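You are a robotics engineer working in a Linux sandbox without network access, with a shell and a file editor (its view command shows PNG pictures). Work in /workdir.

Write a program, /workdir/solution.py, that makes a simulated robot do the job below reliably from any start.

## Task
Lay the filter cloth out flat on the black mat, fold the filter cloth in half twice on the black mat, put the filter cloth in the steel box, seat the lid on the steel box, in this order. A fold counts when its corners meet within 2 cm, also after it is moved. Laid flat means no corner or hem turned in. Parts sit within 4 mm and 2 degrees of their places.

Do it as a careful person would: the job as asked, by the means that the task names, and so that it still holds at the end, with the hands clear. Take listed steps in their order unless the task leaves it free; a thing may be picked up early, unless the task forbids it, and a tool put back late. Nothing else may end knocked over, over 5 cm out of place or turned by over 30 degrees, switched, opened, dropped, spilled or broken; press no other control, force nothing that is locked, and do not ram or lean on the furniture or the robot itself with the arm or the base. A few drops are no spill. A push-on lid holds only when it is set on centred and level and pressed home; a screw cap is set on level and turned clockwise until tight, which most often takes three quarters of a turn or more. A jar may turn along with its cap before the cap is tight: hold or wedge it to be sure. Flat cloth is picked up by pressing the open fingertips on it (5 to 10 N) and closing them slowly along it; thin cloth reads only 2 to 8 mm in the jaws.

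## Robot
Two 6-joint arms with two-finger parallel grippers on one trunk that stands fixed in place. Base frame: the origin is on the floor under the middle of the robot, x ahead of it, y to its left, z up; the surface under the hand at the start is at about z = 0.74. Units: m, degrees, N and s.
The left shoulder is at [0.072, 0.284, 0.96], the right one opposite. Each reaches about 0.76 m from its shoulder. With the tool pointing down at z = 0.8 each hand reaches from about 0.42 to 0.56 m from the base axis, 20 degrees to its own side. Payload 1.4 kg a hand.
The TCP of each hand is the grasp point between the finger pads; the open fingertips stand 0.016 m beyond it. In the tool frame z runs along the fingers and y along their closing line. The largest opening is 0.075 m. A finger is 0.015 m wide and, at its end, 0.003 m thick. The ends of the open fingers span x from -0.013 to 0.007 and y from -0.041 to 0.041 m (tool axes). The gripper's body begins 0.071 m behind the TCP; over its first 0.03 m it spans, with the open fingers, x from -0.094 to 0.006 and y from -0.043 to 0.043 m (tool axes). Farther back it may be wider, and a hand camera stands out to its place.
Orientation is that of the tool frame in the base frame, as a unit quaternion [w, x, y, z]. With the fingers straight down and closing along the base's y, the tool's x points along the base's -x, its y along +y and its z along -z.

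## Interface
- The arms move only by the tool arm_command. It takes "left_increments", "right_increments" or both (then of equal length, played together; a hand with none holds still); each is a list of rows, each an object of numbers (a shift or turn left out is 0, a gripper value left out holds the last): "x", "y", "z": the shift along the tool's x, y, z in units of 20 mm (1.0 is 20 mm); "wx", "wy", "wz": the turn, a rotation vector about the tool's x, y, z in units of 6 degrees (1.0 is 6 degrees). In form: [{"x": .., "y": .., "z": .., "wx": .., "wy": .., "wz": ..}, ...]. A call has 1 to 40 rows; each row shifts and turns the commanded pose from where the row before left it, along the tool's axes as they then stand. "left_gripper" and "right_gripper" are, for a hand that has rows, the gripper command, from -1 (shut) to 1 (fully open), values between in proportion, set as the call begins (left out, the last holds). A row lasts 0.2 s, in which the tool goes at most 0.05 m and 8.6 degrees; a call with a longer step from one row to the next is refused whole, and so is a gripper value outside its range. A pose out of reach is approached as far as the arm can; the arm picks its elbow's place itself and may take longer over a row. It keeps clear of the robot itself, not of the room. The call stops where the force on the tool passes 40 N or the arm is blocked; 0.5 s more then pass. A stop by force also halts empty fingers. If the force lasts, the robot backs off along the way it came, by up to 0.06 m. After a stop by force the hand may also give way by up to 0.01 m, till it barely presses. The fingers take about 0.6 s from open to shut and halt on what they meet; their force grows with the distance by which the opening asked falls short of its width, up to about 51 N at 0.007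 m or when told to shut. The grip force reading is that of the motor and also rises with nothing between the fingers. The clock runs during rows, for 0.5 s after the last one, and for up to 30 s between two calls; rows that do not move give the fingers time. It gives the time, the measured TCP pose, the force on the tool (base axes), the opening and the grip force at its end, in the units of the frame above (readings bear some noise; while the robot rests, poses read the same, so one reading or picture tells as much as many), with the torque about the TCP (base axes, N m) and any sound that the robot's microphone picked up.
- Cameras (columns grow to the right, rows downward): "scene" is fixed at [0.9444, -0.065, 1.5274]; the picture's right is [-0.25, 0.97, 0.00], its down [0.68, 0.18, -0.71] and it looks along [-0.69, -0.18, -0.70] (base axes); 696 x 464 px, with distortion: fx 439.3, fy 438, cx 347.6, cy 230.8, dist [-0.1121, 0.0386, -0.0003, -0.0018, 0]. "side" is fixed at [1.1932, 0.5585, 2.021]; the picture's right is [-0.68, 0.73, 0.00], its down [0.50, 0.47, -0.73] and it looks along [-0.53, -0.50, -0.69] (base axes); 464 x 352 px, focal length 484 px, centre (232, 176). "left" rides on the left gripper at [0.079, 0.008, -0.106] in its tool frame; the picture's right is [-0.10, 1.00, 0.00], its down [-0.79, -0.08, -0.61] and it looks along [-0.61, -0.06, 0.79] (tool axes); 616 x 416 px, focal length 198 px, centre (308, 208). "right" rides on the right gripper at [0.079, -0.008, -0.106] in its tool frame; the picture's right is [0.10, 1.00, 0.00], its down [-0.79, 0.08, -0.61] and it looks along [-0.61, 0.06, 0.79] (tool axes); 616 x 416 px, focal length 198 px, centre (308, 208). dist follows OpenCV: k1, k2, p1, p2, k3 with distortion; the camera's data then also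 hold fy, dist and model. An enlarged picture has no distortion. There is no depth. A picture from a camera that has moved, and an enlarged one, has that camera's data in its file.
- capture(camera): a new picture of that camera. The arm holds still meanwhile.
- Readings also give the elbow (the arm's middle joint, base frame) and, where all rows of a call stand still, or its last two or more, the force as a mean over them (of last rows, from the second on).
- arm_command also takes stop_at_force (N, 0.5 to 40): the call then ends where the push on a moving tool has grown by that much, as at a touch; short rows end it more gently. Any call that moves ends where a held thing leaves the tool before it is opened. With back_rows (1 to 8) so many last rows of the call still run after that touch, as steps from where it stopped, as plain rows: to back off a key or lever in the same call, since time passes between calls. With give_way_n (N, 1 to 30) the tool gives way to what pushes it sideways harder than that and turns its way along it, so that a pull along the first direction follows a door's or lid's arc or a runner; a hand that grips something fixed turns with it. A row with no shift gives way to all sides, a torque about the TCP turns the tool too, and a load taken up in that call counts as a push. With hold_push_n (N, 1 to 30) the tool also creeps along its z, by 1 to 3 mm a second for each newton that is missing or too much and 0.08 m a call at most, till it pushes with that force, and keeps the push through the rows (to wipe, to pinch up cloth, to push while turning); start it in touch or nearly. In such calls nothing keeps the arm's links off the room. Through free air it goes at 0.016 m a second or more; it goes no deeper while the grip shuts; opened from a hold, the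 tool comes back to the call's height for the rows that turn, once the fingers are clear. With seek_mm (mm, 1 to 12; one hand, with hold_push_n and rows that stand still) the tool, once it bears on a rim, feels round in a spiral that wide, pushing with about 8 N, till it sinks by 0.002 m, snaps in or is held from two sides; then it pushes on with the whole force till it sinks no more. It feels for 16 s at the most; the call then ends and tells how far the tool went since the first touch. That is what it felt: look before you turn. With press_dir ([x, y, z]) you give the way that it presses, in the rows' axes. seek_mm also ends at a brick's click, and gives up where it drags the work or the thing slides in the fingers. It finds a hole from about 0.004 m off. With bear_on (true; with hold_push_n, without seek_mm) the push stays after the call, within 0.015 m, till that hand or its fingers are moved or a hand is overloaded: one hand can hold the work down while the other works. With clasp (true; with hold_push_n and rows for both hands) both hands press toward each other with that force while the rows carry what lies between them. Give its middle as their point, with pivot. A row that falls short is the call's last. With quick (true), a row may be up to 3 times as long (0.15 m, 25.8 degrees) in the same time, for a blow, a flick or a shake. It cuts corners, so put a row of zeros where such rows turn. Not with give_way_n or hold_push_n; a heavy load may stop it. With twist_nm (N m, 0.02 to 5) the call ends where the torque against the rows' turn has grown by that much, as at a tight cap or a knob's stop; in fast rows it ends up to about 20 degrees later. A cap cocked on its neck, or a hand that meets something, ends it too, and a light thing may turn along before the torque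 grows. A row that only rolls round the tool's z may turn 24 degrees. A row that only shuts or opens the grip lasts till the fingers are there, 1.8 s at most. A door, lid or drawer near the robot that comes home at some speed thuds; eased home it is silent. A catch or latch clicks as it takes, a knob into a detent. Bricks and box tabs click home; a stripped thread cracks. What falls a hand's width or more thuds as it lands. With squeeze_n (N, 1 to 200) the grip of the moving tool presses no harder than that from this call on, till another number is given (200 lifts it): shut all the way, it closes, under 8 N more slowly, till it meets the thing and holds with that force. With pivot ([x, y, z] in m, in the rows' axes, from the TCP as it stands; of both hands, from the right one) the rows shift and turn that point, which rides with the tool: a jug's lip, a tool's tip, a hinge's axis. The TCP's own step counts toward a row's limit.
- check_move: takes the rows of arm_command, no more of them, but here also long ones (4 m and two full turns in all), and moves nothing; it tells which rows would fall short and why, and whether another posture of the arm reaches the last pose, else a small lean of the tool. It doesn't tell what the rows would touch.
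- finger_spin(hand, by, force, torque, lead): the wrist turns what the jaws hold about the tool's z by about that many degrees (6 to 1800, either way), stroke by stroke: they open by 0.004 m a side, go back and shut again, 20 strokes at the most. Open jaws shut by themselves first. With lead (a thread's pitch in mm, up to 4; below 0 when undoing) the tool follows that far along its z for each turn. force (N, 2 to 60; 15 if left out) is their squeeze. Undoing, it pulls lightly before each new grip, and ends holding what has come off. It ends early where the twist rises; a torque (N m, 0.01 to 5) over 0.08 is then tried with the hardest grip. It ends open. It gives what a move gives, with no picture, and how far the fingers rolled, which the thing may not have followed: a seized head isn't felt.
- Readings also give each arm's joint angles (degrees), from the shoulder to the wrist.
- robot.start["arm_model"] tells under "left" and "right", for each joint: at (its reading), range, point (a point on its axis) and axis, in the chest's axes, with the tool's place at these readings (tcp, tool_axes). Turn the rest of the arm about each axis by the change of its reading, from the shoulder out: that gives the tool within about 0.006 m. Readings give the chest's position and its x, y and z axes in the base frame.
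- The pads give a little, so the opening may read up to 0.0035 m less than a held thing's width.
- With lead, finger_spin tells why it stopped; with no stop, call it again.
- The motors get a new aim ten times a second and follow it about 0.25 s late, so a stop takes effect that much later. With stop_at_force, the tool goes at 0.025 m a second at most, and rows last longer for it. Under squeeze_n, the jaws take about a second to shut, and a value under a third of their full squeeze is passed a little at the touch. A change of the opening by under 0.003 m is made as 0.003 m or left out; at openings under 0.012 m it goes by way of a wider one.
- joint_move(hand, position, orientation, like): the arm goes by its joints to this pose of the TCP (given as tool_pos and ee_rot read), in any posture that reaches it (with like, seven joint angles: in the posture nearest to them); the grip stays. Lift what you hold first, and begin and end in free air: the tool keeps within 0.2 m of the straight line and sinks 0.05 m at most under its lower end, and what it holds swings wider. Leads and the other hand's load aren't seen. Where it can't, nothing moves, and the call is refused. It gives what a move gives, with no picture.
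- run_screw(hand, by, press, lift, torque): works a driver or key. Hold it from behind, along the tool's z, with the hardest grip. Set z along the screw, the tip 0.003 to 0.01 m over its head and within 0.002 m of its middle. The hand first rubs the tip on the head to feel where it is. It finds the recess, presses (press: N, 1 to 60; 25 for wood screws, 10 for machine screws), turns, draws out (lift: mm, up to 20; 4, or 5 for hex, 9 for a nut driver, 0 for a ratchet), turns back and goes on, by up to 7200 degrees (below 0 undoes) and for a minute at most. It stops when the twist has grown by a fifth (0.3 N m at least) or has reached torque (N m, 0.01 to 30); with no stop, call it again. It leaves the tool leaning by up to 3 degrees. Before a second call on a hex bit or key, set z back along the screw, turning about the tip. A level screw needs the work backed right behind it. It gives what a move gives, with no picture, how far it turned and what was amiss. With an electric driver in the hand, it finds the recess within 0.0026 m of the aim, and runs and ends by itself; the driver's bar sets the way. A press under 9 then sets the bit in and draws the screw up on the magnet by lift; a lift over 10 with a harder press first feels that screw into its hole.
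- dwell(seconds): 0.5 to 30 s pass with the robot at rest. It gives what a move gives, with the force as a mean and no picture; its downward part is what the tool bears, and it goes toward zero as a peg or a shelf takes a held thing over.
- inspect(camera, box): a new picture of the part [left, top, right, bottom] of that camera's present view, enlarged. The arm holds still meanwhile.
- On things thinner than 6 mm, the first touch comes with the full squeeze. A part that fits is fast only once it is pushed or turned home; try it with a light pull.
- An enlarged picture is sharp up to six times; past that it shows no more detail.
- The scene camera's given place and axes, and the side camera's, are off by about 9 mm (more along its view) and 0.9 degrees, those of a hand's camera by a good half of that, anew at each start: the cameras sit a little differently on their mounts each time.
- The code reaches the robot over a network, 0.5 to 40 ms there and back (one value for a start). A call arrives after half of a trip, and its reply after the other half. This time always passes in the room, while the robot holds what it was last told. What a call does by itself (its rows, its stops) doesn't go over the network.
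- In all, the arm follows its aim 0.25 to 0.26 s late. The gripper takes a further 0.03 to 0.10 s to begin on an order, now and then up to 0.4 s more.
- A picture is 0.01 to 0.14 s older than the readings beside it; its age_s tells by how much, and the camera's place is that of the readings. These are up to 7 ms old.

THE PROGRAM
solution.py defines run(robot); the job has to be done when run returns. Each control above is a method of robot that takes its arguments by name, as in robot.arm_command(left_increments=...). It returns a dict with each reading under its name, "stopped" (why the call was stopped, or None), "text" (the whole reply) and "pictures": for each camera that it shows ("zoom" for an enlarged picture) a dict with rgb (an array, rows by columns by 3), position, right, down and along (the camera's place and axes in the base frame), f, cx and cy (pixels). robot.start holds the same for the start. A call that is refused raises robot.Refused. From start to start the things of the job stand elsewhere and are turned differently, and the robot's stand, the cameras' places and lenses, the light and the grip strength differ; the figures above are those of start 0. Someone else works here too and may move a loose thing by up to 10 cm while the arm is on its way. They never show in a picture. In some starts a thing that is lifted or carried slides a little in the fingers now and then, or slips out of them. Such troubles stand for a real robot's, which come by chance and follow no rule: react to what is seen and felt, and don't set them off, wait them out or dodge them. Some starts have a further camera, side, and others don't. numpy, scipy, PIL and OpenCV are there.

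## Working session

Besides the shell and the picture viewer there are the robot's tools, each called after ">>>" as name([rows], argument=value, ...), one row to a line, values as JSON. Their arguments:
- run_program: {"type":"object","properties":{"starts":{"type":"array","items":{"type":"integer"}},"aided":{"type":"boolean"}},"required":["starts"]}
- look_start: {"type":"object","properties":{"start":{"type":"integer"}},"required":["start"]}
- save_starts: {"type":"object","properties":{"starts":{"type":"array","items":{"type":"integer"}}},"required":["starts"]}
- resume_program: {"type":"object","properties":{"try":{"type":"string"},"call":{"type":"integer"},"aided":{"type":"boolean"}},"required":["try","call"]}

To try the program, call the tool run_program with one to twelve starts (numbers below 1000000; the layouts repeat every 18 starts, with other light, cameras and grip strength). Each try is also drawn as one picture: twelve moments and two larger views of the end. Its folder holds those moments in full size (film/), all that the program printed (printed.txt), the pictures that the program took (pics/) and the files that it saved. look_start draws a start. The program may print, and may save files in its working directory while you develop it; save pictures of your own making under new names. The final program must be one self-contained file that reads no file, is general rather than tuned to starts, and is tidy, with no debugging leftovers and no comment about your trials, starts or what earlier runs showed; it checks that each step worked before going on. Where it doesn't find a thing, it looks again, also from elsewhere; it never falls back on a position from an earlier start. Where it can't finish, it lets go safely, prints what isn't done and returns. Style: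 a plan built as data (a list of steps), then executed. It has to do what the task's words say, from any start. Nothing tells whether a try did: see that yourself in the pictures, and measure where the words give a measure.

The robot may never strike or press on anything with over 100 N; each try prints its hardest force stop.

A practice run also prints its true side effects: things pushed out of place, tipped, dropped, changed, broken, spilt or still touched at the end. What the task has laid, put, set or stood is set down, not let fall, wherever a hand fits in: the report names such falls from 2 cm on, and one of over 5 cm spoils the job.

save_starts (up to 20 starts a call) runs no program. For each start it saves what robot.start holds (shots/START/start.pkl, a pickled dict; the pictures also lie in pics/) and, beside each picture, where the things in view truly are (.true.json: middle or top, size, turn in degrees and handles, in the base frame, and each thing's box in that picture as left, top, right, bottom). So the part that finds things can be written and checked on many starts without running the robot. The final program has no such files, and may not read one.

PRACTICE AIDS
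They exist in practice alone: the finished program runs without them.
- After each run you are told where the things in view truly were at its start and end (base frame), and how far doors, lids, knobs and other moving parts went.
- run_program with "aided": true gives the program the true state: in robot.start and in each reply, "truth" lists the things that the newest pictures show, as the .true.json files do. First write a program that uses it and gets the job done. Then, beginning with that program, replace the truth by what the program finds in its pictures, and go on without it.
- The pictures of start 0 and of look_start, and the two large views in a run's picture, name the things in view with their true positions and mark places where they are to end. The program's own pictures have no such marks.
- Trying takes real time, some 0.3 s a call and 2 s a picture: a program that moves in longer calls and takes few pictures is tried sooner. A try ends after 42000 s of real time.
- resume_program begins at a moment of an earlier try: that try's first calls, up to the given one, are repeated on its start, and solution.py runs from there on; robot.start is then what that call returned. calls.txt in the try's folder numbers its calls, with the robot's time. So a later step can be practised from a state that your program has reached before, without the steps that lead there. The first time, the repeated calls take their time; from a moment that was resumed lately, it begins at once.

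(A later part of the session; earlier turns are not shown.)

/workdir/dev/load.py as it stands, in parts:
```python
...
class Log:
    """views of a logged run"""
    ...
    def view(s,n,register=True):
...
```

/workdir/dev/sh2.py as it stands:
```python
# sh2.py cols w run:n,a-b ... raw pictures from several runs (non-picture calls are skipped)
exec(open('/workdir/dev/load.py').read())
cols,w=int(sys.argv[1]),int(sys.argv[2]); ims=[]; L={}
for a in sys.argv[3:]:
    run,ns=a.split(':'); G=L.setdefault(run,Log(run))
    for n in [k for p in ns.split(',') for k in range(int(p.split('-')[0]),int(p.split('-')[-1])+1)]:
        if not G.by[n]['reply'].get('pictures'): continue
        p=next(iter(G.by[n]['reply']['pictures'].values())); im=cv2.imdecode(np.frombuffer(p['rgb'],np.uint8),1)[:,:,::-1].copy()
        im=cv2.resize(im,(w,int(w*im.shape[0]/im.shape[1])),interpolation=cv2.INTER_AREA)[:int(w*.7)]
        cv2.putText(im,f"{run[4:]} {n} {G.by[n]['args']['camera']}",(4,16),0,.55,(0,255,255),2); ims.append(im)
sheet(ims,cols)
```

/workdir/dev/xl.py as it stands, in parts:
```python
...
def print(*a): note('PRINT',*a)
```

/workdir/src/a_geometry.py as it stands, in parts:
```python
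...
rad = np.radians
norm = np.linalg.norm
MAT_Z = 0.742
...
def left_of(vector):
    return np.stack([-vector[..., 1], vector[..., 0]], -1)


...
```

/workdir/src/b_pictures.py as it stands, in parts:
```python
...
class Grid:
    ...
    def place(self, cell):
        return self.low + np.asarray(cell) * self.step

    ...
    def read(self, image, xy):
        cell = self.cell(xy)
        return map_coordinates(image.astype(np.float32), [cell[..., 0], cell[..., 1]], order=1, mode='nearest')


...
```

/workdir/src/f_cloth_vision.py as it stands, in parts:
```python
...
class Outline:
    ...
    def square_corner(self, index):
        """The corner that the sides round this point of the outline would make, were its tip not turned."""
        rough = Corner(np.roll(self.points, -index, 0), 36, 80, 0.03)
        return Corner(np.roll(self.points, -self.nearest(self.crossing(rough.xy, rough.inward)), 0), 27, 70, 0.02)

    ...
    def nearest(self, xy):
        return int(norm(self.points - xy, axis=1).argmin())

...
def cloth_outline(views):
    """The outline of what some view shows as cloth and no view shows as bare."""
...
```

```bash
cd /workdir; python3 dev/an60.py runs/../runs/034_start37 2>/dev/null | head -0; python3 dev/an60.py 034_start37 034_start53 034_start49 034_start48 033_start19 033_start28 033_start31 033_start33 033_start35; python3 dev/sh2.py 4 400 034_start37:187-198
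```

```text
## 034_start37
  flat z [2 1 1 1] own [2, 3, 0, 1] side 1.0  F1 (ahead,out,z) near top-bottom [1 7 0] far [ 2 14  4]
  277 297s  F2  snap end  out [  8  10  -4 -15] lat [ 7 -5 -5  2] z [ 3  1 35 25] D 37 xy 26
  286 309s  F2  == area   out [  2   5   6 -13] lat [ 9 -3 -5  0] z [2 1 7 7] D 19 xy 19
  307 331s  BOX snap 0    out [-1 -3  3  1] lat [10  0 -7 -2] z [270 265 283 283] D 22 xy 17
  311 334s  BOX snap 4    out [-1 -3  3  1] lat [ 9  0 -7 -2] z [30 24 43 43] D 21 xy 17
  318 342s  BOX == area   out [ 2 -3  4 -3] lat [ 5 -3 -5  3] z [18 12 28 26] D 18 xy 11
## 034_start53
  flat z [6 7 2 1] own [2, 3, 0, 1] side 1.0  F1 (ahead,out,z) near top-bottom [4 1 9] far [ 0 -3  1]
  259 271s  F2  snap end  out [ 10   7  -6 -11] lat [ 3 -6  5 -2] z [ 1  9 28 21] D 32 xy 22
  268 279s  F2  == area   out [ 1 -1  7 -7] lat [ 7 -2  1 -6] z [ 1  5  5 11] D 18 xy 16
  289 300s  BOX snap 0    out [-2 -2 -1  5] lat [ 8 -2  0 -6] z [269 270 272 290] D 26 xy 15
  293 304s  BOX snap 4    out [-2 -2 -2  5] lat [ 8 -2  1 -6] z [29 30 31 49] D 25 xy 15
  300 311s  BOX == area   out [-4 -5  6  2] lat [ 8 -5  2 -5] z [16 17 17 21] D 15 xy 14
## 034_start49
  flat z [3 7 1 1] own [0, 1, 2, 3] side -1.0  F1 (ahead,out,z) near top-bottom [ 8 -2  8] far [ 6 -3  1]
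  255 254s  F2  snap end  out [ 19  13 -18 -14] lat [ 6 -9  6 -4] z [ 1  8 15 19] D 39 xy 37
  264 262s  F2  == area   out [  6   0   4 -10] lat [  4 -10   8  -3] z [ 1  8 14  9] D 19 xy 18
  288 290s  BOX snap 0    out [-1 -1  1  1] lat [ 4 -9 13 -8] z [274 277 283 289] D 23 xy 23
  292 293s  BOX snap 4    out [-1  0  0  1] lat [ 4 -9 13 -8] z [33 36 42 49] D 23 xy 22
  299 300s  BOX == area   out [ 3 -5  5 -3] lat [ -1 -10  14  -2] z [3 9 8 8] D 26 xy 26
## 034_start48
  flat z [1 1 6 6] own [3, 2, 1, 0] side -1.0  F1 (ahead,out,z) near top-bottom [ -8 -20   0] far [-20  -4   7]
  274 287s  F2  snap end  out [ 8  1 -3 -6] lat [ -5  15 -14   4] z [ 5  4 28 26] D 38 xy 30
  283 295s  F2  == area   out [ 3 -3  1 -1] lat [ -4  16 -14   2] z [5 4 7 9] D 31 xy 31
  304 318s  BOX snap 0    out [ 1 -2  0  2] lat [ -7  18 -11   1] z [275 262 273 284] D 31 xy 29
  308 322s  BOX snap 4    out [-1  3 -2  0] lat [ -7  18 -12   1] z [35 30 33 44] D 30 xy 30
  315 329s  BOX == area   out [ 5 -8  2  0] lat [-8 18 -7 -2] z [ 8  7  9 15] D 29 xy 29
## 033_start19
  flat z [10  1  1  4] own [1, 2, 3, 0] side 1.0  F1 (ahead,out,z) near top-bottom [1 7 3] far [ 0 -3  2]
  175 198s  F2  snap end  out [ 13  15 -13 -14] lat [  4 -10   5   1] z [ 1  5 18 16] D 34 xy 31
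  184 206s  F2  == area   out [ 4  6 -4 -5] lat [ 7 -6  2 -4] z [ 1  2 14  9] D 18 xy 14
  205 226s  BOX snap 0    out [-9  0  5  4] lat [  5 -10   8  -2] z [264 274 280 282] D 23 xy 18
  209 229s  BOX snap 4    out [-4  0  4  0] lat [  6 -10   7  -4] z [25 35 45 44] D 22 xy 17
  218 237s  BOX == area   out [-15   3   7   5] lat [  4 -10   7  -1] z [ 1  3 12 13] D 25 xy 23
  flat z [ 9  1 11  1] own [1, 0, 3, 2] side 1.0  F1 (ahead,out,z) near top-bottom [-14  14   0] far [-14   7   7]
## 033_start28
  flat z [14 11  1  1] own [3, 2, 1, 0] side -1.0  F1 (ahead,out,z) near top-bottom [ 3  0 15] far [-5 -1  2]
  347 407s  F2  snap end  out [ 21  16 -16 -22] lat [-1 -4 -5 10] z [ 1 17 23 21] D 49 xy 44
  356 415s  F2  == area   out [ 11   8  -8 -11] lat [ 2 -2 -4  3] z [ 1 15 14 19] D 29 xy 23
  380 443s  BOX snap 0    out [-3  5 -2  1] lat [ 5 -4  0  0] z [270 290 277 286] D 23 xy 12
  384 446s  BOX snap 4    out [-1  4 -3  0] lat [ 5 -4 -1 -1] z [23 43 29 39] D 23 xy 10
  391 454s  BOX == area   out [-2 13 -9 -3] lat [ 4  1 -3 -2] z [ 3 17 12 20] D 23 xy 22
## 033_start31
  flat z [4 1 3 1] own [1, 0, 3, 2] side 1.0  F1 (ahead,out,z) near top-bottom [ 5  8 -1] far [-3 -9 -7]
  301 346s  F2  snap end  out [ 11  13 -10 -14] lat [ 9 -5  0 -3] z [ 7  3 22 19] D 31 xy 28
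  310 354s  F2  == area   out [ 2  4 -4 -3] lat [ 8 -5  0 -4] z [ 6  3 12 13] D 15 xy 14
  331 376s  BOX snap 0    out [-1 -2 -1  3] lat [ 9 -5 -1 -3] z [275 271 276 290] D 20 xy 14
  335 379s  BOX snap 4    out [ 0 -2  0  2] lat [ 9 -5 -1 -3] z [35 31 37 50] D 19 xy 14
  342 386s  BOX == area   out [-2  2  0  0] lat [ 11   3  -1 -12] z [11 13 13 18] D 24 xy 23
## 033_start33
  flat z [8 6 7 1] own [1, 0, 3, 2] side 1.0  F1 (ahead,out,z) near top-bottom [-12  20   3] far [ 0 -4 13]
  193 230s  F2  == area   out [ 105  118 -106 -118] lat [ 115   99 -109 -105] z [ 1  9 15  1] D 313 xy 313
  231 262s  F2  == area   out [ 104  117 -109 -112] lat [ 115  100 -103 -112] z [ 1  9 17 10] D 313 xy 313
  263 287s  F2  snap end  out [  5  18  -7 -16] lat [11 -5 -2 -3] z [ 1  9 39 32] D 42 xy 33
  272 299s  F2  == area   out [-5 10  0 -5] lat [  6 -11   5   1] z [ 1  5  8 12] D 22 xy 22
  293 323s  BOX snap 0    out [-3  2  1  1] lat [  8 -11  10  -7] z [265 282 270 286] D 26 xy 22
  297 327s  BOX snap 4    out [-2  1  2 -1] lat [  8 -12  10  -6] z [28 45 33 49] D 26 xy 22
  304 334s  BOX == area   out [ 4  3 -4 -3] lat [  6 -10  10  -5] z [25 39 32 40] D 23 xy 22
## 033_start35
  flat z [1 2 9 1] own [3, 2, 1, 0] side -1.0  F1 (ahead,out,z) near top-bottom [3 3 1] far [ -6 -10  10]
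  263 312s  F2  snap end  out [ 12  11  -9 -15] lat [ 0 -9  8  1] z [ 1  2 22 16] D 34 xy 28
  272 320s  F2  == area   out [ 4  4  0 -7] lat [ 1 -7  6  0] z [1 2 7 8] D 15 xy 13
  293 344s  BOX snap 0    out [-2 -2  2  2] lat [ 3 -7  3  2] z [263 266 276 280] D 17 xy 11
  297 347s  BOX snap 4    out [-1 -1  2  0] lat [ 2 -7  2  2] z [25 28 38 42] D 17 xy 10
  304 355s  BOX == area   out [-14   6   8  -1] lat [ 6 -5  1 -1] z [ 3  6  6 13] D 23 xy 23
```

View /workdir/dev/t.png

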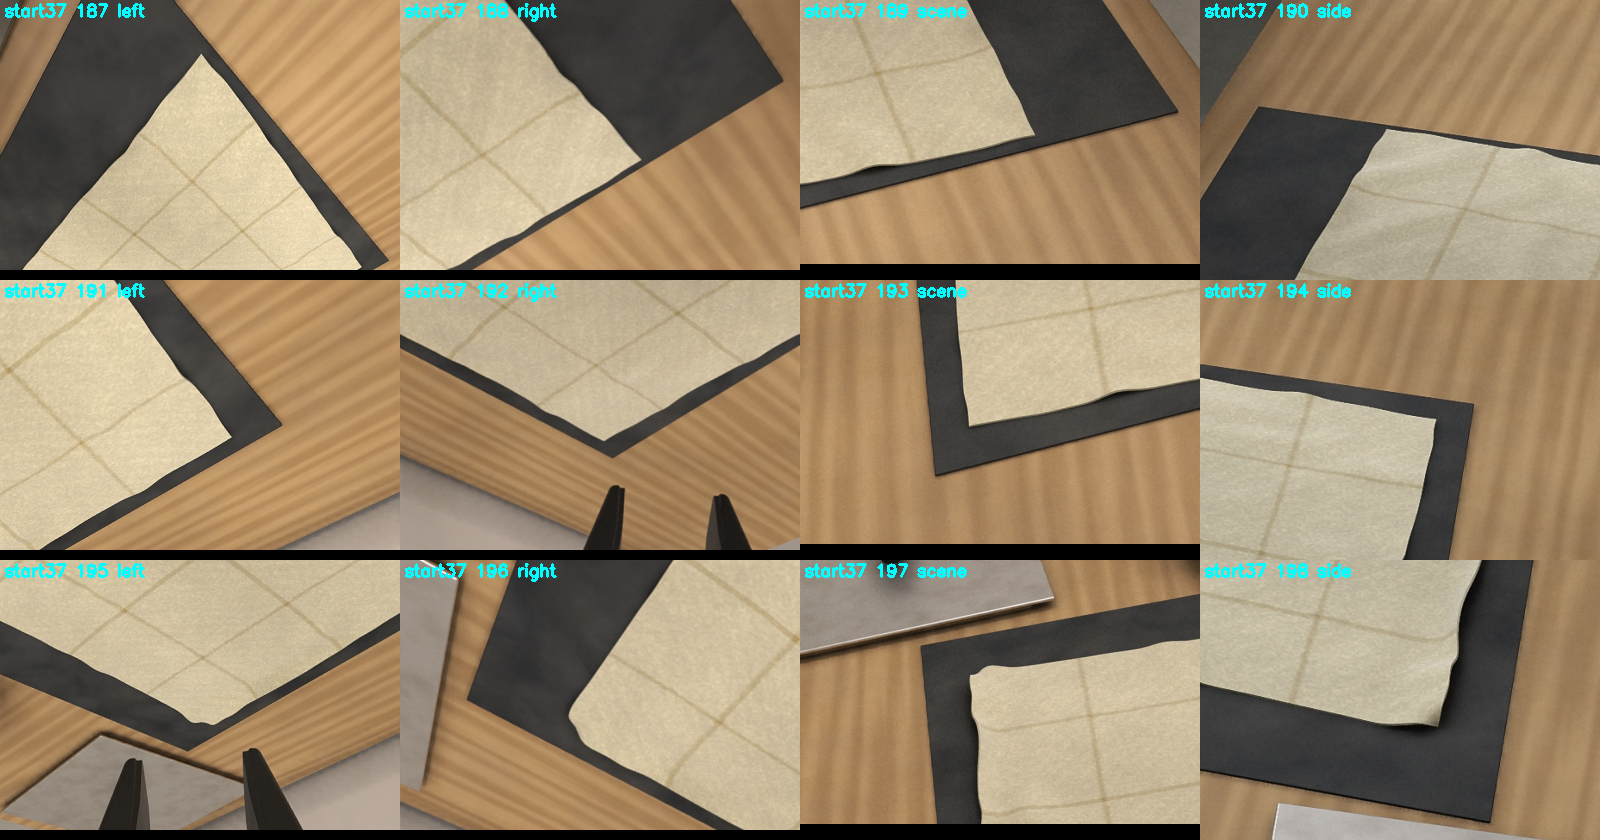

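```bash
cd /workdir; cat dev/an69.py; python3 dev/an69.py 029 030 031 032 033 034 | cut -c1-210; grep -l aside dev/src_0*/h_*.py; ls -d dev/src_*
```

```text
# F1 errors against the state before
import sys,re,numpy as np,glob
np.set_printoptions(linewidth=220)
R=[]
for f in sorted(sum((glob.glob(f'/workdir/runs/{p}*/notes.txt') for p in sys.argv[1:]),[])):
    prev=None; tag=''; info=[]
    for l in open(f):
        if '####' in l: tag=l.split('#### ')[1].strip(); info=[]
        m=re.search(r'   line ([lr]) (\[.*\])',l)
        if m: info=[i for i in info if i[0]!=m[1]]+[(m[1],eval(m[2])[1])]
        m=re.search(r'== area [\d.]+ open ([\d.]+).*?(\[\[.*?\]\])',l)
        if m:
            C=np.array(eval(m[2]),float); o=float(m[1])
            if prev and prev[0]>.96 and .47<o<.54 and 'again' not in tag and 'spread' not in tag:
                F=prev[1]; near=F[:,0]<F[:,0].mean(); side=np.sign(C[:,1].mean()-F[:,1].mean()) ; 
                hem=np.sign(C[:,1].mean()-F[:,1].mean())
                bottom=(F[:,1]-F[:,1].mean())*hem<0
                try: order=[int(np.flatnonzero((near==a)&(bottom==b))[0]) for a,b in((1,1),(1,0),(0,0),(0,1))]
                except IndexError: continue
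                sd=[np.mean([np.linalg.norm((F[k]-F[j%4])[:2]) for j in(k+1,k-1)]) for k in order]
                a=(C[order[0]]-C[order[1]])*[1,hem,1]; b=(C[order[3]]-C[order[2]])*[1,hem,1]
                if max(abs(a).max(),abs(b).max())<60: R.append((f.split('/')[3],hem,order[0]%2,sd,F[order,2],a,b,info))
            prev=(o,C)
for r in sorted(R,key=lambda r:r[1:3]): print(f'{r[0]:12} hem{r[1]:+.0f} nb{"SW"[r[2]]}',' '.join(f'{s:.0f}z{z:<2.0f}' if (i+r[2])%2 else '  .   ' for i,(s,z) in enumerate(zip(r[3],r[4]))),'bottom-top(ahead,out) near %3d %3d far %3d %3d'%(*r[5][:2],*r[6][:2]),r[7])
029_start12  hem-1 nbS   .    318z6    .    322z1  bottom-top(ahead,out) near -15  -6 far  -5   9 [('l', 1), ('r', 2)]
029_start5   hem-1 nbS   .    303z14   .    321z1  bottom-top(ahead,out) near -28  10 far -26  -2 [('l', 6), ('r', 0)]
029_start7   hem-1 nbS   .    313z8    .    319z1  bottom-top(ahead,out) near -19   3 far  -9   3 [('l', -1), ('r', 1)]
030_start9   hem-1 nbS   .    318z3    .    318z5  bottom-top(ahead,out) near  -9 -16 far  -5   8 [('l', 0), ('r', -1)]
033_start30  hem-1 nbS   .    322z5    .    321z1  bottom-top(ahead,out) near  -7  -3 far  -9   3 [('l', -1), ('r', 1)]
034_start49  hem-1 nbS   .    322z7    .    316z1  bottom-top(ahead,out) near  -8   2 far  -6   3 [('l', 0), ('r', 1)]
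029_start10  hem-1 nbW 312z9    .    323z4    .    bottom-top(ahead,out) near   3 -21 far  -3   3 [('l', 0), ('r', 1)]
029_start9   hem-1 nbW 313z1    .    320z2    .    bottom-top(ahead,out) near  -1  -5 far  -3   1 [('l', 1), ('r', 1)]
030_start5   hem-1 nbW 313z1    .    318z1    .    bottom-top(ahead,out) near   9  -6 far   4   2 [('l', 1), ('r', 1)]
033_start25  hem-1 nbW 320z8    .    324z8    .    bottom-top(ahead,out) near   7  -5 far   9 -12 [('l', -3), ('r', -1)]
033_start27  hem-1 nbW 313z8    .    310z9    .    bottom-top(ahead,out) near  16 -16 far  12  -7 [('l', 0), ('r', 1)]
033_start28  hem-1 nbW 314z14   .    319z1    .    bottom-top(ahead,out) near  -3   0 far   5   1 [('l', 3), ('r', 0)]
033_start35  hem-1 nbW 323z1    .    314z9    .    bottom-top(ahead,out) near  -3  -3 far   6  10 [('l', -1), ('r', 1)]
034_start41  hem-1 nbW 317z19   .    316z10   .    bottom-top(ahead,out) near   3  -3 far  10  -4 [('l', -2), ('r', 1)]
034_start45  hem-1 nbW 314z11   .    322z1    .    bottom-top(ahead,out) near   5  -6 far   6  -8 [('l', -1), ('r', 1)]
034_start48  hem-1 nbW 320z1    .    322z6    .    bottom-top(ahead,out) near   8  20 far  20   4 [('l', -3), ('r', -1)]
029_start14  hem+1 nbS   .    310z16   .    319z1  bottom-top(ahead,out) near -19  11 far -19 -10 [('r', 0), ('l', 1)]
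029_start15  hem+1 nbS   .    322z1    .    319z1  bottom-top(ahead,out) near  -7 -10 far  -4   2 [('r', 1), ('l', 0)]
029_start2   hem+1 nbS   .    314z-1   .    317z1  bottom-top(ahead,out) near  -8  -6 far  -4   0 [('r', -1), ('l', -1)]
033_start32  hem+1 nbS   .    324z1    .    316z1  bottom-top(ahead,out) near -10 -11 far  -5  -4 [('r', 0), ('l', 1)]
034_start37  hem+1 nbS   .    324z1    .    318z1  bottom-top(ahead,out) near  -1  -7 far  -2 -14 [('r', 1), ('l', 0)]
034_start38  hem+1 nbS   .    319z1    .    318z1  bottom-top(ahead,out) near  -2  -3 far  -8 -13 [('r', -1), ('l', 0)]
034_start51  hem+1 nbS   .    319z11   .    319z5  bottom-top(ahead,out) near -11 -10 far  -4   4 [('r', 1), ('l', -1)]
034_start53  hem+1 nbS   .    319z7    .    322z1  bottom-top(ahead,out) near  -4  -1 far   0   3 [('r', 0), ('l', -1)]
029_start13  hem+1 nbW 309z7    .    316z6    .    bottom-top(ahead,out) near  13  27 far  15  10 [('r', -1), ('l', 2)]
033_start19  hem+1 nbW 319z10   .    327z1    .    bottom-top(ahead,out) near  -1  -7 far   0   3 [('r', 0), ('l', 1)]
033_start19  hem+1 nbW 312z9    .    321z11   .    bottom-top(ahead,out) near  14 -14 far  14  -7 [('r', 1), ('l', 1)]
033_start31  hem+1 nbW 321z4    .    316z3    .    bottom-top(ahead,out) near  -5  -8 far   3   9 [('r', 0), ('l', 1)]
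033_start33  hem+1 nbW 313z8    .    308z7    .    bottom-top(ahead,out) near  12 -20 far   0   4 [('r', 1), ('l', -1)]
034_start40  hem+1 nbW 320z1    .    319z7    .    bottom-top(ahead,out) near   2   0 far   4  -7 [('r', 1), ('l', 0)]
dev/src_026/h_cloth_steps.py
dev/src_029/h_cloth_steps.py
dev/src_030/h_cloth_steps.py
dev/src_032/h_cloth_steps.py
dev/src_033/h_cloth_steps.py
dev/src_034/h_cloth_steps.py
dev/src_026
dev/src_029
dev/src_030
dev/src_032
dev/src_033
dev/src_034
dev/src_corner_folds
dev/src_hang_f2
```

```bash
cd /workdir; sed -e 's/R.append((f.split(.\/.)\[3\],hem,order\[0\]%2,sd,F\[order,2\],a,b,info))/R.append((f.split("\/")[3],hem,order[0]%2,sd,F[order,2],a,b,(round(np.linalg.norm((F[0]-F[2])[:2])),round(np.linalg.norm((F[1]-F[3])[:2])),F[order,2].astype(int).tolist(),[round(np.linalg.norm((C[order[i]]-C[order[j]])[:2])) for i,j in((0,3),(1,2))])))/' dev/an69.py > dev/an73.py; python3 dev/an73.py 029 030 031 032 033 034 | sed -e 's/bottom-top(ahead,out)//' | cut -c1-22,50-200
```

```text
029_start12  hem-1 nbS   near -15  -6 far  -5   9 (457, 448, [1, 6, 4, 1], [325, 315])
029_start5   hem-1 nbS   near -28  10 far -26  -2 (457, 425, [9, 14, 2, 1], [305, 303])
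029_start7   hem-1 nbS   near -19   3 far  -9   3 (456, 438, [2, 8, 16, 1], [321, 311])
030_start9   hem-1 nbS   near  -9 -16 far  -5   8 (450, 450, [8, 3, 1, 5], [323, 319])
033_start30  hem-1 nbS   near  -7  -3 far  -9   3 (458, 451, [5, 5, 1, 1], [324, 326])
034_start49  hem-1 nbS   near  -8   2 far  -6   3 (457, 445, [3, 7, 1, 1], [323, 321])
029_start10  hem-1 nbW   near   3 -21 far  -3   3 (460, 437, [9, 2, 4, 1], [318, 324])
029_start9   hem-1 nbW   near  -1  -5 far  -3   1 (442, 453, [1, 1, 2, 14], [322, 324])
030_start5   hem-1 nbW   near   9  -6 far   4   2 (453, 439, [1, 9, 1, 5], [315, 319])
033_start25  hem-1 nbW   near   7  -5 far   9 -12 (456, 455, [8, 1, 8, -1], [323, 321])
033_start27  hem-1 nbW   near  16 -16 far  12  -7 (447, 433, [8, 5, 9, 8], [312, 316])
033_start28  hem-1 nbW   near  -3   0 far   5   1 (452, 444, [14, 11, 1, 1], [324, 316])
033_start35  hem-1 nbW   near  -3  -3 far   6  10 (452, 448, [1, 2, 9, 1], [326, 317])
034_start41  hem-1 nbW   near   3  -3 far  10  -4 (452, 444, [19, 1, 10, 1], [327, 320])
034_start45  hem-1 nbW   near   5  -6 far   6  -8 (453, 445, [11, 11, 1, 3], [323, 322])
034_start48  hem-1 nbW   near   8  20 far  20   4 (454, 453, [1, 1, 6, 6], [324, 312])
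029_start14  hem+1 nbS   near -19  11 far -19 -10 (457, 431, [10, 16, 6, 1], [312, 312])
029_start15  hem+1 nbS   near  -7 -10 far  -4   2 (453, 453, [10, 1, 4, 1], [327, 324])
029_start2   hem+1 nbS   near  -8  -6 far  -4   0 (444, 449, [1, -1, 12, 1], [324, 320])
033_start32  hem+1 nbS   near -10 -11 far  -5  -4 (456, 449, [2, 1, 9, 1], [321, 316])
034_start37  hem+1 nbS   near  -1  -7 far  -2 -14 (453, 456, [2, 1, 1, 1], [321, 321])
034_start38  hem+1 nbS   near  -2  -3 far  -8 -13 (454, 447, [9, 1, 1, 1], [319, 325])
034_start51  hem+1 nbS   near -11 -10 far  -4   4 (448, 455, [10, 11, 3, 5], [325, 318])
034_start53  hem+1 nbS   near  -4  -1 far   0   3 (454, 453, [6, 7, 2, 1], [326, 322])
029_start13  hem+1 nbW   near  13  27 far  15  10 (450, 433, [7, 6, 6, 3], [319, 317])
033_start19  hem+1 nbW   near  -1  -7 far   0   3 (461, 452, [10, 1, 1, 4], [327, 326])
033_start19  hem+1 nbW   near  14 -14 far  14  -7 (459, 435, [9, 1, 11, 1], [314, 314])
033_start31  hem+1 nbW   near  -5  -8 far   3   9 (451, 450, [4, 1, 3, 1], [321, 313])
033_start33  hem+1 nbW   near  12 -20 far   0   4 (443, 435, [8, 6, 7, 1], [313, 324])
034_start40  hem+1 nbW   near   2   0 far   4  -7 (450, 453, [1, 14, 7, 10], [326, 324])
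```

```bash
cd /workdir; cat > dev/an74.py <<'E'
# parity evidence: per round, jaw widths and true weak side of the near hem after it
import sys,re,numpy as np,glob
for f in sorted(sum((glob.glob(f'/workdir/runs/{p}*/notes.txt') for p in sys.argv[1:]),[])):
    out=[];cur=None
    for l in open(f):
        if '####' in l:
            t=l.split('#### ')[1]
            if t.startswith('fold'): break
            cur=dict(k={'s':'S','l':'M'}.get(t[0],'-'),w=None,fl='');
        if cur is None: continue
        m=re.search(r'   (laid|mended) (.*)',l)
        if m: cur['w']=''.join(f'{h}{w}' for h,w in re.findall(r'([lr]) w(\d+)',m[2])); cur['kind']=m[1]
        m=re.search(r'flips \[(.*?)\]',l)
        if m: cur['fl']=''.join('f' if 'True' in x else 'n' for x in m[1].split(','))
        m=re.search(r'== area [\d.]+ open ([\d.]+).*?(\[\[.*?\]\])',l)
        if m and cur['w']:
            C=np.array(eval(m[2]),float); o=float(m[1])
            if o>.9:
                nl=(-C[:,0]+C[:,1]).argmax(); d=np.linalg.norm((C[0]-C[2])[:2])-np.linalg.norm((C[1]-C[3])[:2])
                out.append(f"{cur['w']}{cur['fl']}>{'RL'[nl%2]}{d:.0f}")
            else: out.append(f"({cur['w']})")
            cur=None
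    print(f.split('/')[3][1:].replace('_start','_'),' '.join(out[-9:]))
E
python3 dev/an74.py 033 034
```

```text
33_19 l17r22ff>R21 r18>R9
33_20 (l30r23) l18r24ff>R15 l18r18ff>L13 l18r18nn>L21 r23>L15 l17r19ff>R23 l22r17ff>L15
33_22 l19r19ff>R4 l19r17ff>L17 l17r19nn>L2 l14r22ff>R21 l15r24nn>R33 l20r22ff>L25 r29>L27 l17r24ff>R43 (l19r26)
33_23 (l19r16) l22r16ff>L14 l18>L-11
33_25 l19r19nn>R7 l24r17ff>L18 l14>L8 l19>L1
33_27 (l17r23) l17r23ff>R7 l17r17nn>R4 l17r17ff>L18 r23>L14
33_28 (l19r19) (l24r21) (l22r16) l16r18ff>R20 l22r19ff>L22 l18>L8
33_30 (l19r26) l19r16ff>L29 l16>L12
33_31 (l22r27) l24r19ff>L7 l19r22ff>R26 l24r19ff>L40 l19r19ff>R31 r19>R2
33_32 (l23r23) (l20r31) (l12r20) (l23r20) l20r20ff>L7
33_33 (l34r19) l15r18ff>R9
33_35 (l22r18) l23r17ff>R-1 l16r18nn>R9 l22>R10 l14r16ff>L3
34_37 (l18r29) (l22r22) l19r18ff>L-3
34_38 l18r18ff>R20 l18r16ff>L-10 l18r23ff>R7 l16r16ff>L7
34_40 (l18r22) l19r18ff>L5 l18>L-8
34_41 l18r16nn>L7
34_43 l18r18ff>R31 r18>R14 l21r18ff>L35 l21>L24 l18r18ff>R38 r18>R23 l21r15ff>L36 l18>L22 l18r21ff>R34
34_45 (l18r28) l21r18ff>L8
34_46 (l23r23) (l23r23) (l19r23) (l34r30) (l19r19) (l19r19)
34_48 (l17r25) l17r21ff>R28 r19>R13 l15r17ff>L1
34_49 (l27r26) l18r18ff>R23 r18>R12
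34_50 (l17r25) l19r17ff>L28 r19>L34 l17r23ff>R35 r19>R26 r19>R22 r17>R18 r17>R8
34_51 (l18r24) l18r24ff>L-23 l18r14ff>R1
34_53 (l25r18) l22r18ff>L18 l18>L1
```

```bash
cd /workdir; grep -E "####|TIP|laid|mended" runs/034_start43/notes.txt | sed -E 's/TIP [0-9]+ [0-9] //; s/\[-?[0-9]+, -?[0-9]+\] own/own/' | cut -c1-130 | sed -n 4,48p
```

```text
[67 84s]    laid l w18 z16 pinch 22 tool [[-13, -1, -18]] r w24 z17 pinch 22 tool [[14, -41, 45]]
[76 91s] #### spread the cloth out 3
[95 117s]    laid l w21 z16 pinch 24 tool [[0, 0, 0]] r w18 z17 pinch 27 tool [[6, 0, -22]]
[108 124s]    [-144, 175] own 1 in 24.8 z 15.0 blunt 14.9
[112 124s]    [178, 183] own 2 in -2.7 z 1.0 blunt 0.2
[116 124s]    [185, -131] own 3 in -0.6 z 5.0 blunt 1.0
[120 124s]    [-142, -145] own 0 in 0.4 z 1.0 blunt 3.3
[120 124s] #### lay its corners flat 1
[132 143s]    mended l w21 z18 pinch 25 tool [[7, -1, -5]]
[145 150s]    [-151, 173] own 1 in 21.6 z 9.0 blunt 17.6
[149 150s]    [173, 186] own 2 in -3.1 z 1.0 blunt 0.0
[153 150s]    [185, -130] own 3 in 0.0 z 6.0 blunt 1.0
[157 150s]    [-141, -144] own 0 in -0.8 z 1.0 blunt 1.6
[157 150s] #### lay its corners flat 2
[176 179s]    laid l w18 z18 pinch 26 tool [[4, 0, -2]] r w18 z21 pinch 25 tool [[6, -1, -6]]
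[189 187s]    [-141, 169] own 2 in 4.8 z 12.0 blunt 10.3
[193 187s]    [182, 183] own 1 in 20.7 z 1.0 blunt 12.5
[197 187s]    [199, -136] own 0 in -0.3 z 1.0 blunt 2.7
[201 187s]    [-127, -150] own 3 in 12.5 z 7.0 blunt 8.8
[201 187s] #### lay its corners flat 3
[213 205s]    mended r w18 z22 pinch 23 tool [[-3, 1, -16]]
[226 212s]    [-142, 166] own 2 in 3.2 z 11.0 blunt 8.8
[230 212s]    [181, 180] own 1 in 21.0 z 1.0 blunt 12.9
[234 212s]    [192, -141] own 0 in 0.4 z 1.0 blunt 2.6
[238 212s]    [-135, -156] own 3 in 4.6 z 7.0 blunt 7.7
[238 212s] #### lay its corners flat 4
[257 242s]    laid l w21 z17 pinch 26 tool [[5, 0, -2]] r w18 z20 pinch 24 tool [[4, 0, -17]]
[270 249s]    [-140, 179] own 1 in 29.3 z 6.0 blunt 15.6
[274 249s]    [183, 181] own 2 in -0.1 z 1.0 blunt 1.5
[278 249s]    [189, -139] own 3 in 3.9 z 1.0 blunt 4.8
[282 249s]    [-139, -146] own 0 in 0.0 z 1.0 blunt 1.7
[282 249s] #### lay its corners flat 5
[294 268s]    mended l w21 z22 pinch 26 tool [[6, 0, -5]]
[307 275s]    [-149, 171] own 1 in 18.1 z 9.0 blunt 15.9
[311 275s]    [171, 187] own 2 in -1.1 z 1.0 blunt 1.3
[315 275s]    [186, -132] own 3 in 2.6 z 1.0 blunt 3.6
[319 275s]    [-139, -144] own 0 in -0.4 z 1.0 blunt 1.4
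[319 275s] #### lay its corners flat 6
[338 304s]    laid l w18 z17 pinch 22 tool [[11, 0, -6]] r w18 z20 pinch 25 tool [[5, -1, -3]]
[351 311s]    [-135, 172] own 2 in -0.7 z 6.0 blunt 4.6
[355 311s]    [185, 175] own 1 in 19.8 z 1.0 blunt 12.2
[359 311s]    [194, -145] own 0 in -0.2 z 1.0 blunt 1.5
[363 311s]    [-132, -148] own 3 in 13.7 z 7.0 blunt 10.9
[363 311s] #### lay its corners flat 7
[375 329s]    mended r w18 z21 pinch 24 tool [[-5, 1, -15]]
```

```bash
cd /workdir; cat > dev/an75.py <<'E'
exec(open('/workdir/dev/load.py').read())
import re
R=[]
for run in sys.argv[1:]:
    G=Log(run)
    for l in open(f'/workdir/runs/{run}/notes.txt'):
        m=re.search(r'TIP (\d+) (\d+) (\[.*?\]) (\[.*?\]) own (\d) in (\S+) z (\S+) blunt (\S+)',l)
        if not m: continue
        n,k=int(m[1]),int(m[2]); xy=np.array(eval(m[3]))/1e3; inw=np.array(eval(m[4]))/1e3; B=[];K=[]
        for j in range(n,n+k):
            v=G.view(j); o=cloth_outline([v])
            if len(o.points)<250: B.append(np.nan);K.append(0); continue
            c=o.square_corner(o.nearest(xy)); near=o.points[norm(o.points-c.xy,axis=1)<.04]
            ok=norm(c.xy-xy)<.015 and abs(c.angle-np.pi/2)<rad(20)
            B.append(((near-c.xy)@c.inward).min()*1e3 if ok else np.nan); K.append((xy-v.place[:2])@inw/(v.place[2]-MAT_Z))
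        R.append((run,n,int(m[5]),float(m[6]),float(m[7]),float(m[8]),np.array(B),np.array(K)))
pickle.dump(R,open('/workdir/dev/tips.pkl','wb'))
for r in sorted(R,key=lambda r:r[3]):
    B,K=r[6:]; zs=np.arange(0,16.)[:,None]; h=np.nanmax(B-zs*K,1)
    print(r[0][-2:],r[1],'own',r[2],f'in {r[3]:5.1f} z {r[4]:4.0f} coarse {r[5]:4.1f} hull {h.min():4.1f} z{h.argmin():<2}',np.round(B).tolist(),np.round(K,1).tolist())
E
time python3 dev/an75.py 034_start37 034_start38 034_start41 034_start48 034_start49 034_start53 2>&1 | sed -e 's/\.0,/,/g; s/\.0\]/]/g'
```

```text
48 179 own 0 in  -5.3 z    6 coarse  0.0 hull -1.6 z0  [-2, nan, nan, -2] [-0.7, -1.6, -0.9, 0.5]
38 185 own 1 in  -4.2 z    1 coarse  0.0 hull  5.3 z0  [-3, 4, -2, 5] [0.6, -0.4, 0.1, -1.3]
53 124 own 0 in  -4.0 z    3 coarse  0.0 hull  4.8 z0  [nan, nan, 5, 5] [-0.6, -1.7, -0.9, -0.8]
38 197 own 0 in  -3.4 z    9 coarse  3.4 hull  5.1 z4  [3, 7, 1, 4] [-0.4, 0.4, -1.1, 0.4]
41 414 own 0 in  -2.2 z    1 coarse  1.0 hull  1.1 z0  [0, 0, 1, 1] [-0.6, -1.6, 0.6, -0.9]
38 189 own 2 in  -1.9 z    1 coarse  1.0 hull  8.1 z0  [8, nan, 0, 3] [-0.8, -1.6, 0.5, -1.1]
41 87 own 2 in  -1.6 z    1 coarse  0.8 hull  2.6 z0  [3, 3, -0, 1] [-0.7, -1.6, 0.6, -0.8]
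53 161 own 0 in  -1.3 z    2 coarse  0.0 hull  5.4 z0  [nan, 3, 5, 5] [-0.6, -1.7, -0.9, -0.9]
48 183 own 1 in  -1.0 z    6 coarse  3.2 hull -6.9 z15 [nan, nan, 3, nan] [-1.6, -0.7, 0.6, -0.7]
53 128 own 1 in  -0.2 z    1 coarse  1.9 hull  6.1 z0  [nan, 6, 1, 2] [-1.4, -0.8, 0.5, 0.6]
53 165 own 1 in  -0.2 z    1 coarse  2.0 hull -5.3 z15 [nan, nan, 1, 2] [-1.4, -0.8, 0.5, 0.6]
37 187 own 3 in  -0.1 z    1 coarse  3.7 hull  4.0 z0  [3, 4, 3, 3] [0.5, -0.4, 0.4, -1.4]
48 106 own 0 in  -0.1 z    3 coarse  4.4 hull  3.8 z1  [4, 3, 1, 3] [0.4, -0.5, -1.3, 0.3]
37 199 own 2 in   0.1 z    2 coarse  6.7 hull  2.4 z2  [1, 3, -1, 2] [-0.4, 0.3, -1.3, 0.4]
48 110 own 3 in   0.3 z    3 coarse  3.4 hull  2.0 z1  [-2, -3, 0, 2] [-0.7, -1.6, -0.9, 0.5]
48 175 own 3 in   0.3 z    1 coarse  4.0 hull  3.8 z0  [3, 4, 4, 4] [0.4, -0.5, -1.3, 0.3]
48 187 own 2 in   0.5 z    1 coarse  2.0 hull  4.8 z0  [3, 2, 3, 5] [-0.5, 0.4, 0.3, -0.9]
38 193 own 3 in   0.8 z    1 coarse  2.3 hull  8.2 z0  [nan, 8, 6, 2] [-1.8, -0.8, -0.7, 0.6]
48 114 own 2 in   0.8 z    1 coarse  3.3 hull  9.7 z0  [7, -0, 3, 10] [-1.6, -0.6, 0.7, -0.8]
49 121 own 3 in   1.1 z    1 coarse  2.6 hull  7.2 z0  [7, nan, 4, 3] [-0.7, -1.6, 0.1, -0.8]
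49 161 own 3 in   1.1 z    1 coarse  2.6 hull 10.7 z0  [10, 11, 4, 3] [-0.7, -1.6, 0.1, -0.8]
49 117 own 0 in   1.3 z    3 coarse  3.7 hull  3.7 z0  [4, 3, 4, 3] [0.4, -0.5, 0.2, -0.9]
49 125 own 2 in   1.5 z    1 coarse  3.7 hull  4.0 z1  [1, 3, 3, 4] [-1.6, -0.7, -0.8, 0.5]
49 157 own 0 in   1.5 z    3 coarse  3.8 hull  3.6 z1  [4, 3, 3, 3] [0.4, -0.5, 0.2, -0.9]
49 165 own 2 in   1.6 z    1 coarse  4.1 hull  3.7 z1  [0, 3, 2, 4] [-1.6, -0.6, -0.8, 0.5]
41 83 own 3 in   1.9 z   19 coarse 11.7 hull  2.9 z15 [8, nan, 10, nan] [0.4, -0.4, 0.4, -1.4]
41 422 own 2 in   2.0 z    1 coarse  4.5 hull  8.3 z0  [8, 8, 8, 4] [-0.5, 0.4, -1.1, 0.3]
49 169 own 1 in   2.2 z    7 coarse  5.7 hull  5.9 z2  [5, 7, 4, 7] [-0.4, 0.4, -0.6, 0.4]
41 95 own 0 in   2.5 z    1 coarse  2.8 hull  3.1 z0  [3, 3, 3, 2] [-0.4, 0.5, -1, 0.2]
53 157 own 3 in   3.6 z    7 coarse  1.6 hull  9.4 z7  [11, 1, 2, 2] [0.3, -0.4, -1.1, -1]
37 191 own 0 in   3.8 z    1 coarse  6.7 hull  4.5 z0  [4, -3, 5, 2] [-0.7, -1.4, 0.6, -1.1]
53 169 own 2 in   3.8 z    6 coarse  8.3 hull  5.8 z8  [1, 5, 9, 9] [-0.5, 0.5, 0.4, 0.5]
53 132 own 2 in   4.7 z    6 coarse  8.4 hull  5.9 z8  [1, 6, 9, 9] [-0.5, 0.5, 0.4, 0.5]
41 410 own 3 in   5.7 z   11 coarse 14.3 hull 13.9 z13 [18, 7, 15, -10] [0.4, -0.5, 0.5, -1.4]
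41 418 own 1 in   5.7 z    1 coarse  8.8 hull  3.5 z3  [-2, -1, nan, 6] [-1.5, -0.7, -0.9, 0.8]
37 195 own 1 in   6.0 z    1 coarse  7.7 hull  7.0 z0  [nan, nan, 7, 6] [-1.6, -0.7, -1.1, 0.9]
41 91 own 1 in   7.6 z   10 coarse 10.8 hull  6.8 z5  [-4, 1, 2, 11] [-1.5, -0.7, -1, 0.8]
53 120 own 3 in  12.9 z   12 coarse  4.1 hull  9.5 z2  [10, 7, 7, 7] [0.3, -0.4, -1, -1]
49 129 own 1 in  13.2 z    7 coarse 10.4 hull 10.4 z2  [10, 10, 9, 11] [-0.4, 0.4, -0.6, 0.4]
48 118 own 1 in  20.1 z   14 coarse 19.1 hull 19.2 z0  [19, 18, 18, 13] [-0.5, 0.4, 0.3, -0.9]
real	0m29.882s
user	0m27.430s
sys	0m3.246s
```

```bash
cd /workdir; cat > dev/an75.py <<'E'
exec(open('/workdir/dev/load.py').read())
import re
R=[]
for run in sys.argv[1:]:
    G=Log(run)
    for l in open(f'/workdir/runs/{run}/notes.txt'):
        m=re.search(r'TIP (\d+) (\d+) (\[.*?\]) (\[.*?\]) own (\d) in (\S+) z (\S+) blunt (\S+)',l)
        if not m: continue
        n,k=int(m[1]),int(m[2]); xy=np.array(eval(m[3]))/1e3; inw=np.array(eval(m[4]))/1e3; B=[];K=[]
        for j in range(n,n+k):
            v=G.view(j); o=cloth_outline([v]); K.append((xy-v.place[:2])@inw/(v.place[2]-MAT_Z))
            if len(o.points)<250: B.append(np.nan); continue
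            p=o.points[norm(o.points-xy,axis=1)<.035]
            if len(p)<30: B.append(np.nan); continue
            d=(p-xy)@inw; s=(p-xy)@left_of(inw); W=[np.ptp(s[d<d.min()+h]) for h in (.002,.004,.006)]
            B.append((np.mean(W)/2-.004)*1e3)
        R.append((run,n,int(m[5]),float(m[6]),float(m[7]),float(m[8]),np.array(B),np.array(K)))
for r in sorted(R,key=lambda r:r[3]):
    B,K=r[6:]; zs=np.arange(0,16.)[:,None]; h=np.nanmax(B-zs*K,1)
    print(r[0][-2:],r[1],'own',r[2],f'in {r[3]:5.1f} z {r[4]:4.0f} coarse {r[5]:4.1f} med {np.nanmedian(B):4.1f}',np.round(B).tolist())
E
time python3 dev/an75.py 034_start37 034_start38 034_start41 034_start48 034_start49 034_start53 2>&1 | sed -e 's/\.0,/,/g; s/\.0\]/]/g'
```

```text
48 179 own 0 in  -5.3 z    6 coarse  0.0 med  0.9 [0, 1, 1, 2]
38 185 own 1 in  -4.2 z    1 coarse  0.0 med  1.3 [0, 2, 0, 2]
53 124 own 0 in  -4.0 z    3 coarse  0.0 med  0.9 [1, 1, 0, 1]
38 197 own 0 in  -3.4 z    9 coarse  3.4 med  3.2 [3, 7, 2, 4]
41 414 own 0 in  -2.2 z    1 coarse  1.0 med  0.7 [0, 1, 1, 1]
38 189 own 2 in  -1.9 z    1 coarse  1.0 med  0.8 [-0, 20, 1, 1]
41 87 own 2 in  -1.6 z    1 coarse  0.8 med  1.1 [2, 2, 1, 1]
53 161 own 0 in  -1.3 z    2 coarse  0.0 med  1.2 [1, 3, 0, 1]
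48 183 own 1 in  -1.0 z    6 coarse  3.2 med  1.4 [-0, 1, 4, 2]
53 128 own 1 in  -0.2 z    1 coarse  1.9 med  1.0 [1, 1, 1, 1]
53 165 own 1 in  -0.2 z    1 coarse  2.0 med  0.9 [1, 1, 1, 1]
37 187 own 3 in  -0.1 z    1 coarse  3.7 med  0.7 [1, 1, 1, 1]
48 106 own 0 in  -0.1 z    3 coarse  4.4 med  2.5 [2, 4, 3, 0]
37 199 own 2 in   0.1 z    2 coarse  6.7 med  0.9 [2, 0, 3, -1]
48 110 own 3 in   0.3 z    3 coarse  3.4 med  0.2 [0, -0, 0, 2]
48 175 own 3 in   0.3 z    1 coarse  4.0 med  2.0 [1, 2, 3, 2]
48 187 own 2 in   0.5 z    1 coarse  2.0 med  1.8 [2, 2, 1, 2]
38 193 own 3 in   0.8 z    1 coarse  2.3 med  1.2 [0, 5, 1, 2]
48 114 own 2 in   0.8 z    1 coarse  3.3 med  0.8 [1, 1, 1, 1]
49 121 own 3 in   1.1 z    1 coarse  2.6 med  3.8 [3, 5, 2, 5]
49 161 own 3 in   1.1 z    1 coarse  2.6 med  4.0 [3, 6, 2, 5]
49 117 own 0 in   1.3 z    3 coarse  3.7 med  0.9 [1, 1, 2, 1]
49 125 own 2 in   1.5 z    1 coarse  3.7 med  2.7 [4, 3, 2, 1]
49 157 own 0 in   1.5 z    3 coarse  3.8 med  1.2 [2, 1, 2, 1]
49 165 own 2 in   1.6 z    1 coarse  4.1 med  2.4 [4, 3, 2, 1]
41 83 own 3 in   1.9 z   19 coarse 11.7 med  2.3 [5, 3, 1, -0]
41 422 own 2 in   2.0 z    1 coarse  4.5 med  5.1 [5, 5, 7, -0]
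49 169 own 1 in   2.2 z    7 coarse  5.7 med  3.5 [2, 5, 1, 6]
41 95 own 0 in   2.5 z    1 coarse  2.8 med  1.4 [2, 1, 2, 1]
53 157 own 3 in   3.6 z    7 coarse  1.6 med  1.2 [12, 2, 1, 1]
37 191 own 0 in   3.8 z    1 coarse  6.7 med  1.3 [1, 2, 1, 1]
53 169 own 2 in   3.8 z    6 coarse  8.3 med  3.6 [1, 4, 4, 4]
53 132 own 2 in   4.7 z    6 coarse  8.4 med  3.5 [1, 4, 3, 4]
41 410 own 3 in   5.7 z   11 coarse 14.3 med  9.8 [16, 5, 15, -0]
41 418 own 1 in   5.7 z    1 coarse  8.8 med 10.3 [10, 11, 11, -0]
37 195 own 1 in   6.0 z    1 coarse  7.7 med  4.9 [4, 11, 6, 1]
41 91 own 1 in   7.6 z   10 coarse 10.8 med  1.7 [-1, 2, 1, 11]
53 120 own 3 in  12.9 z   12 coarse  4.1 med  6.6 [2, 7, 7, 7]
49 129 own 1 in  13.2 z    7 coarse 10.4 med 10.2 [10, 10, 9, 10]
48 118 own 1 in  20.1 z   14 coarse 19.1 med  7.9 [11, 8, 8, 4]
real	0m31.172s
user	0m29.502s
sys	0m2.719s
```

```bash
cd /workdir; grep -H "LEFT pic" runs/03[34]*/notes.txt | sed -E 's/runs\/0//; s/\/notes.txt:\[[0-9]+ [0-9]+s\] *LEFT//; s/tool.*z \[/z [/' | while read r p rest; do [ -f runs/0$r/log.pkl ] && echo $r $p $rest; done; python3 dev/sh2.py 4 400 034_start38:272 034_start41:179 034_start37:270 034_start49:248 2>&1 | tail -1
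```

```text
33_start19 pic169 share 0.00 seen 1.00 missed False z [70, 65]
33_start19 pic201 share 0.00 seen 0.29 missed False z [62, 73, 82, 83]
33_start25 pic235 share 0.00 seen 1.00 missed False z [79, 79]
33_start25 pic268 share 0.00 seen 0.90 missed False z [69, 71, 70, 74]
33_start25 pic302 share 0.43 seen 0.84 missed True z [61, 64, 86, 4]
33_start25 pic329 share 0.56 seen 0.90 missed True z [62, 78, 3, 1]
33_start25 pic356 share 0.19 seen 0.90 missed True z [64, 79, 2, 1]
33_start25 pic383 share 0.06 seen 0.88 missed True z [59, 73, 2, 1]
33_start27 pic335 share 0.00 seen 1.00 missed False z [65, 67]
33_start27 pic370 share 1.00 seen 0.75 missed True z [68, 1, 1, 2]
33_start28 pic340 share 0.00 seen 1.00 missed False z [75, 77]
33_start28 pic376 share 0.00 seen 0.84 missed False z [67, 74, 84, 88]
33_start30 pic276 share 0.00 seen 1.00 missed False z [81, 71]
33_start30 pic309 share 0.70 seen 0.67 missed True z [65, 63, 3, 1]
33_start30 pic336 share 0.12 seen 0.81 missed True z [63, 82, 3, 1]
33_start30 pic378 share 0.69 seen 0.56 missed True z [8, 1, 1, 1]
33_start31 pic295 share 0.00 seen 1.00 missed False z [71, 65]
33_start31 pic327 share 0.00 seen 0.67 missed False z [66, 71, 70, 85]
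33_start32 pic377 share 0.00 seen 1.00 missed False z [71, 81]
33_start33 pic183 share 0.08 seen 1.00 missed True z [84, 1]
33_start33 pic221 share 0.92 seen 1.00 missed True z [84, 12]
33_start33 pic256 share 0.00 seen 1.00 missed False z [75, 87]
33_start33 pic289 share 0.00 seen 0.47 missed False z [63, 79, 68, 83]
33_start35 pic257 share 0.00 seen 1.00 missed False z [65, 77]
33_start35 pic289 share 0.00 seen 0.79 missed False z [62, 60, 73, 78]
34_start37 pic270 share 0.00 seen 1.00 missed False z [76, 87]
34_start37 pic303 share 0.00 seen 0.09 missed False z [57, 62, 75, 75]
34_start38 pic272 share 0.01 seen 1.00 missed True z [86, 17]
34_start38 pic305 share 0.60 seen 0.27 missed True z [65, 66, 1, 29]
34_start38 pic332 share 0.06 seen 0.26 missed True z [59, 63, 1, 29]
34_start38 pic359 share 0.00 seen 0.07 missed True z [57, 66, 1, 29]
34_start41 pic179 share 0.01 seen 1.00 missed True z [60, 1]
34_start41 pic211 share 0.38 seen 0.80 missed True z [66, 79, 4, 7]
34_start41 pic238 share 0.34 seen 0.81 missed True z [74, 1, 1, 6]
34_start41 pic265 share 0.00 seen 0.72 missed True z [70, 2, 1, 5]
34_start48 pic267 share 0.00 seen 1.00 missed False z [81, 76]
34_start48 pic300 share 0.00 seen 0.62 missed False z [67, 65, 76, 61]
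34_start49 pic248 share 0.00 seen 1.00 missed False z [66, 67]
34_start49 pic284 share 0.00 seen 0.67 missed False z [66, 75, 69, 80]
34_start53 pic252 share 0.00 seen 1.00 missed False z [71, 84]
34_start53 pic285 share 0.00 seen 0.59 missed False z [65, 66, 64, 84]
```

```bash
cd /workdir; python3 dev/sh2.py 5 360 034_start38:272,305,359 034_start41:179,265 034_start37:270,303 034_start49:248,284 033_start33:183,289 033_start25:383,268 033_start19:201 033_start28:376
```

```text
(no output)
```

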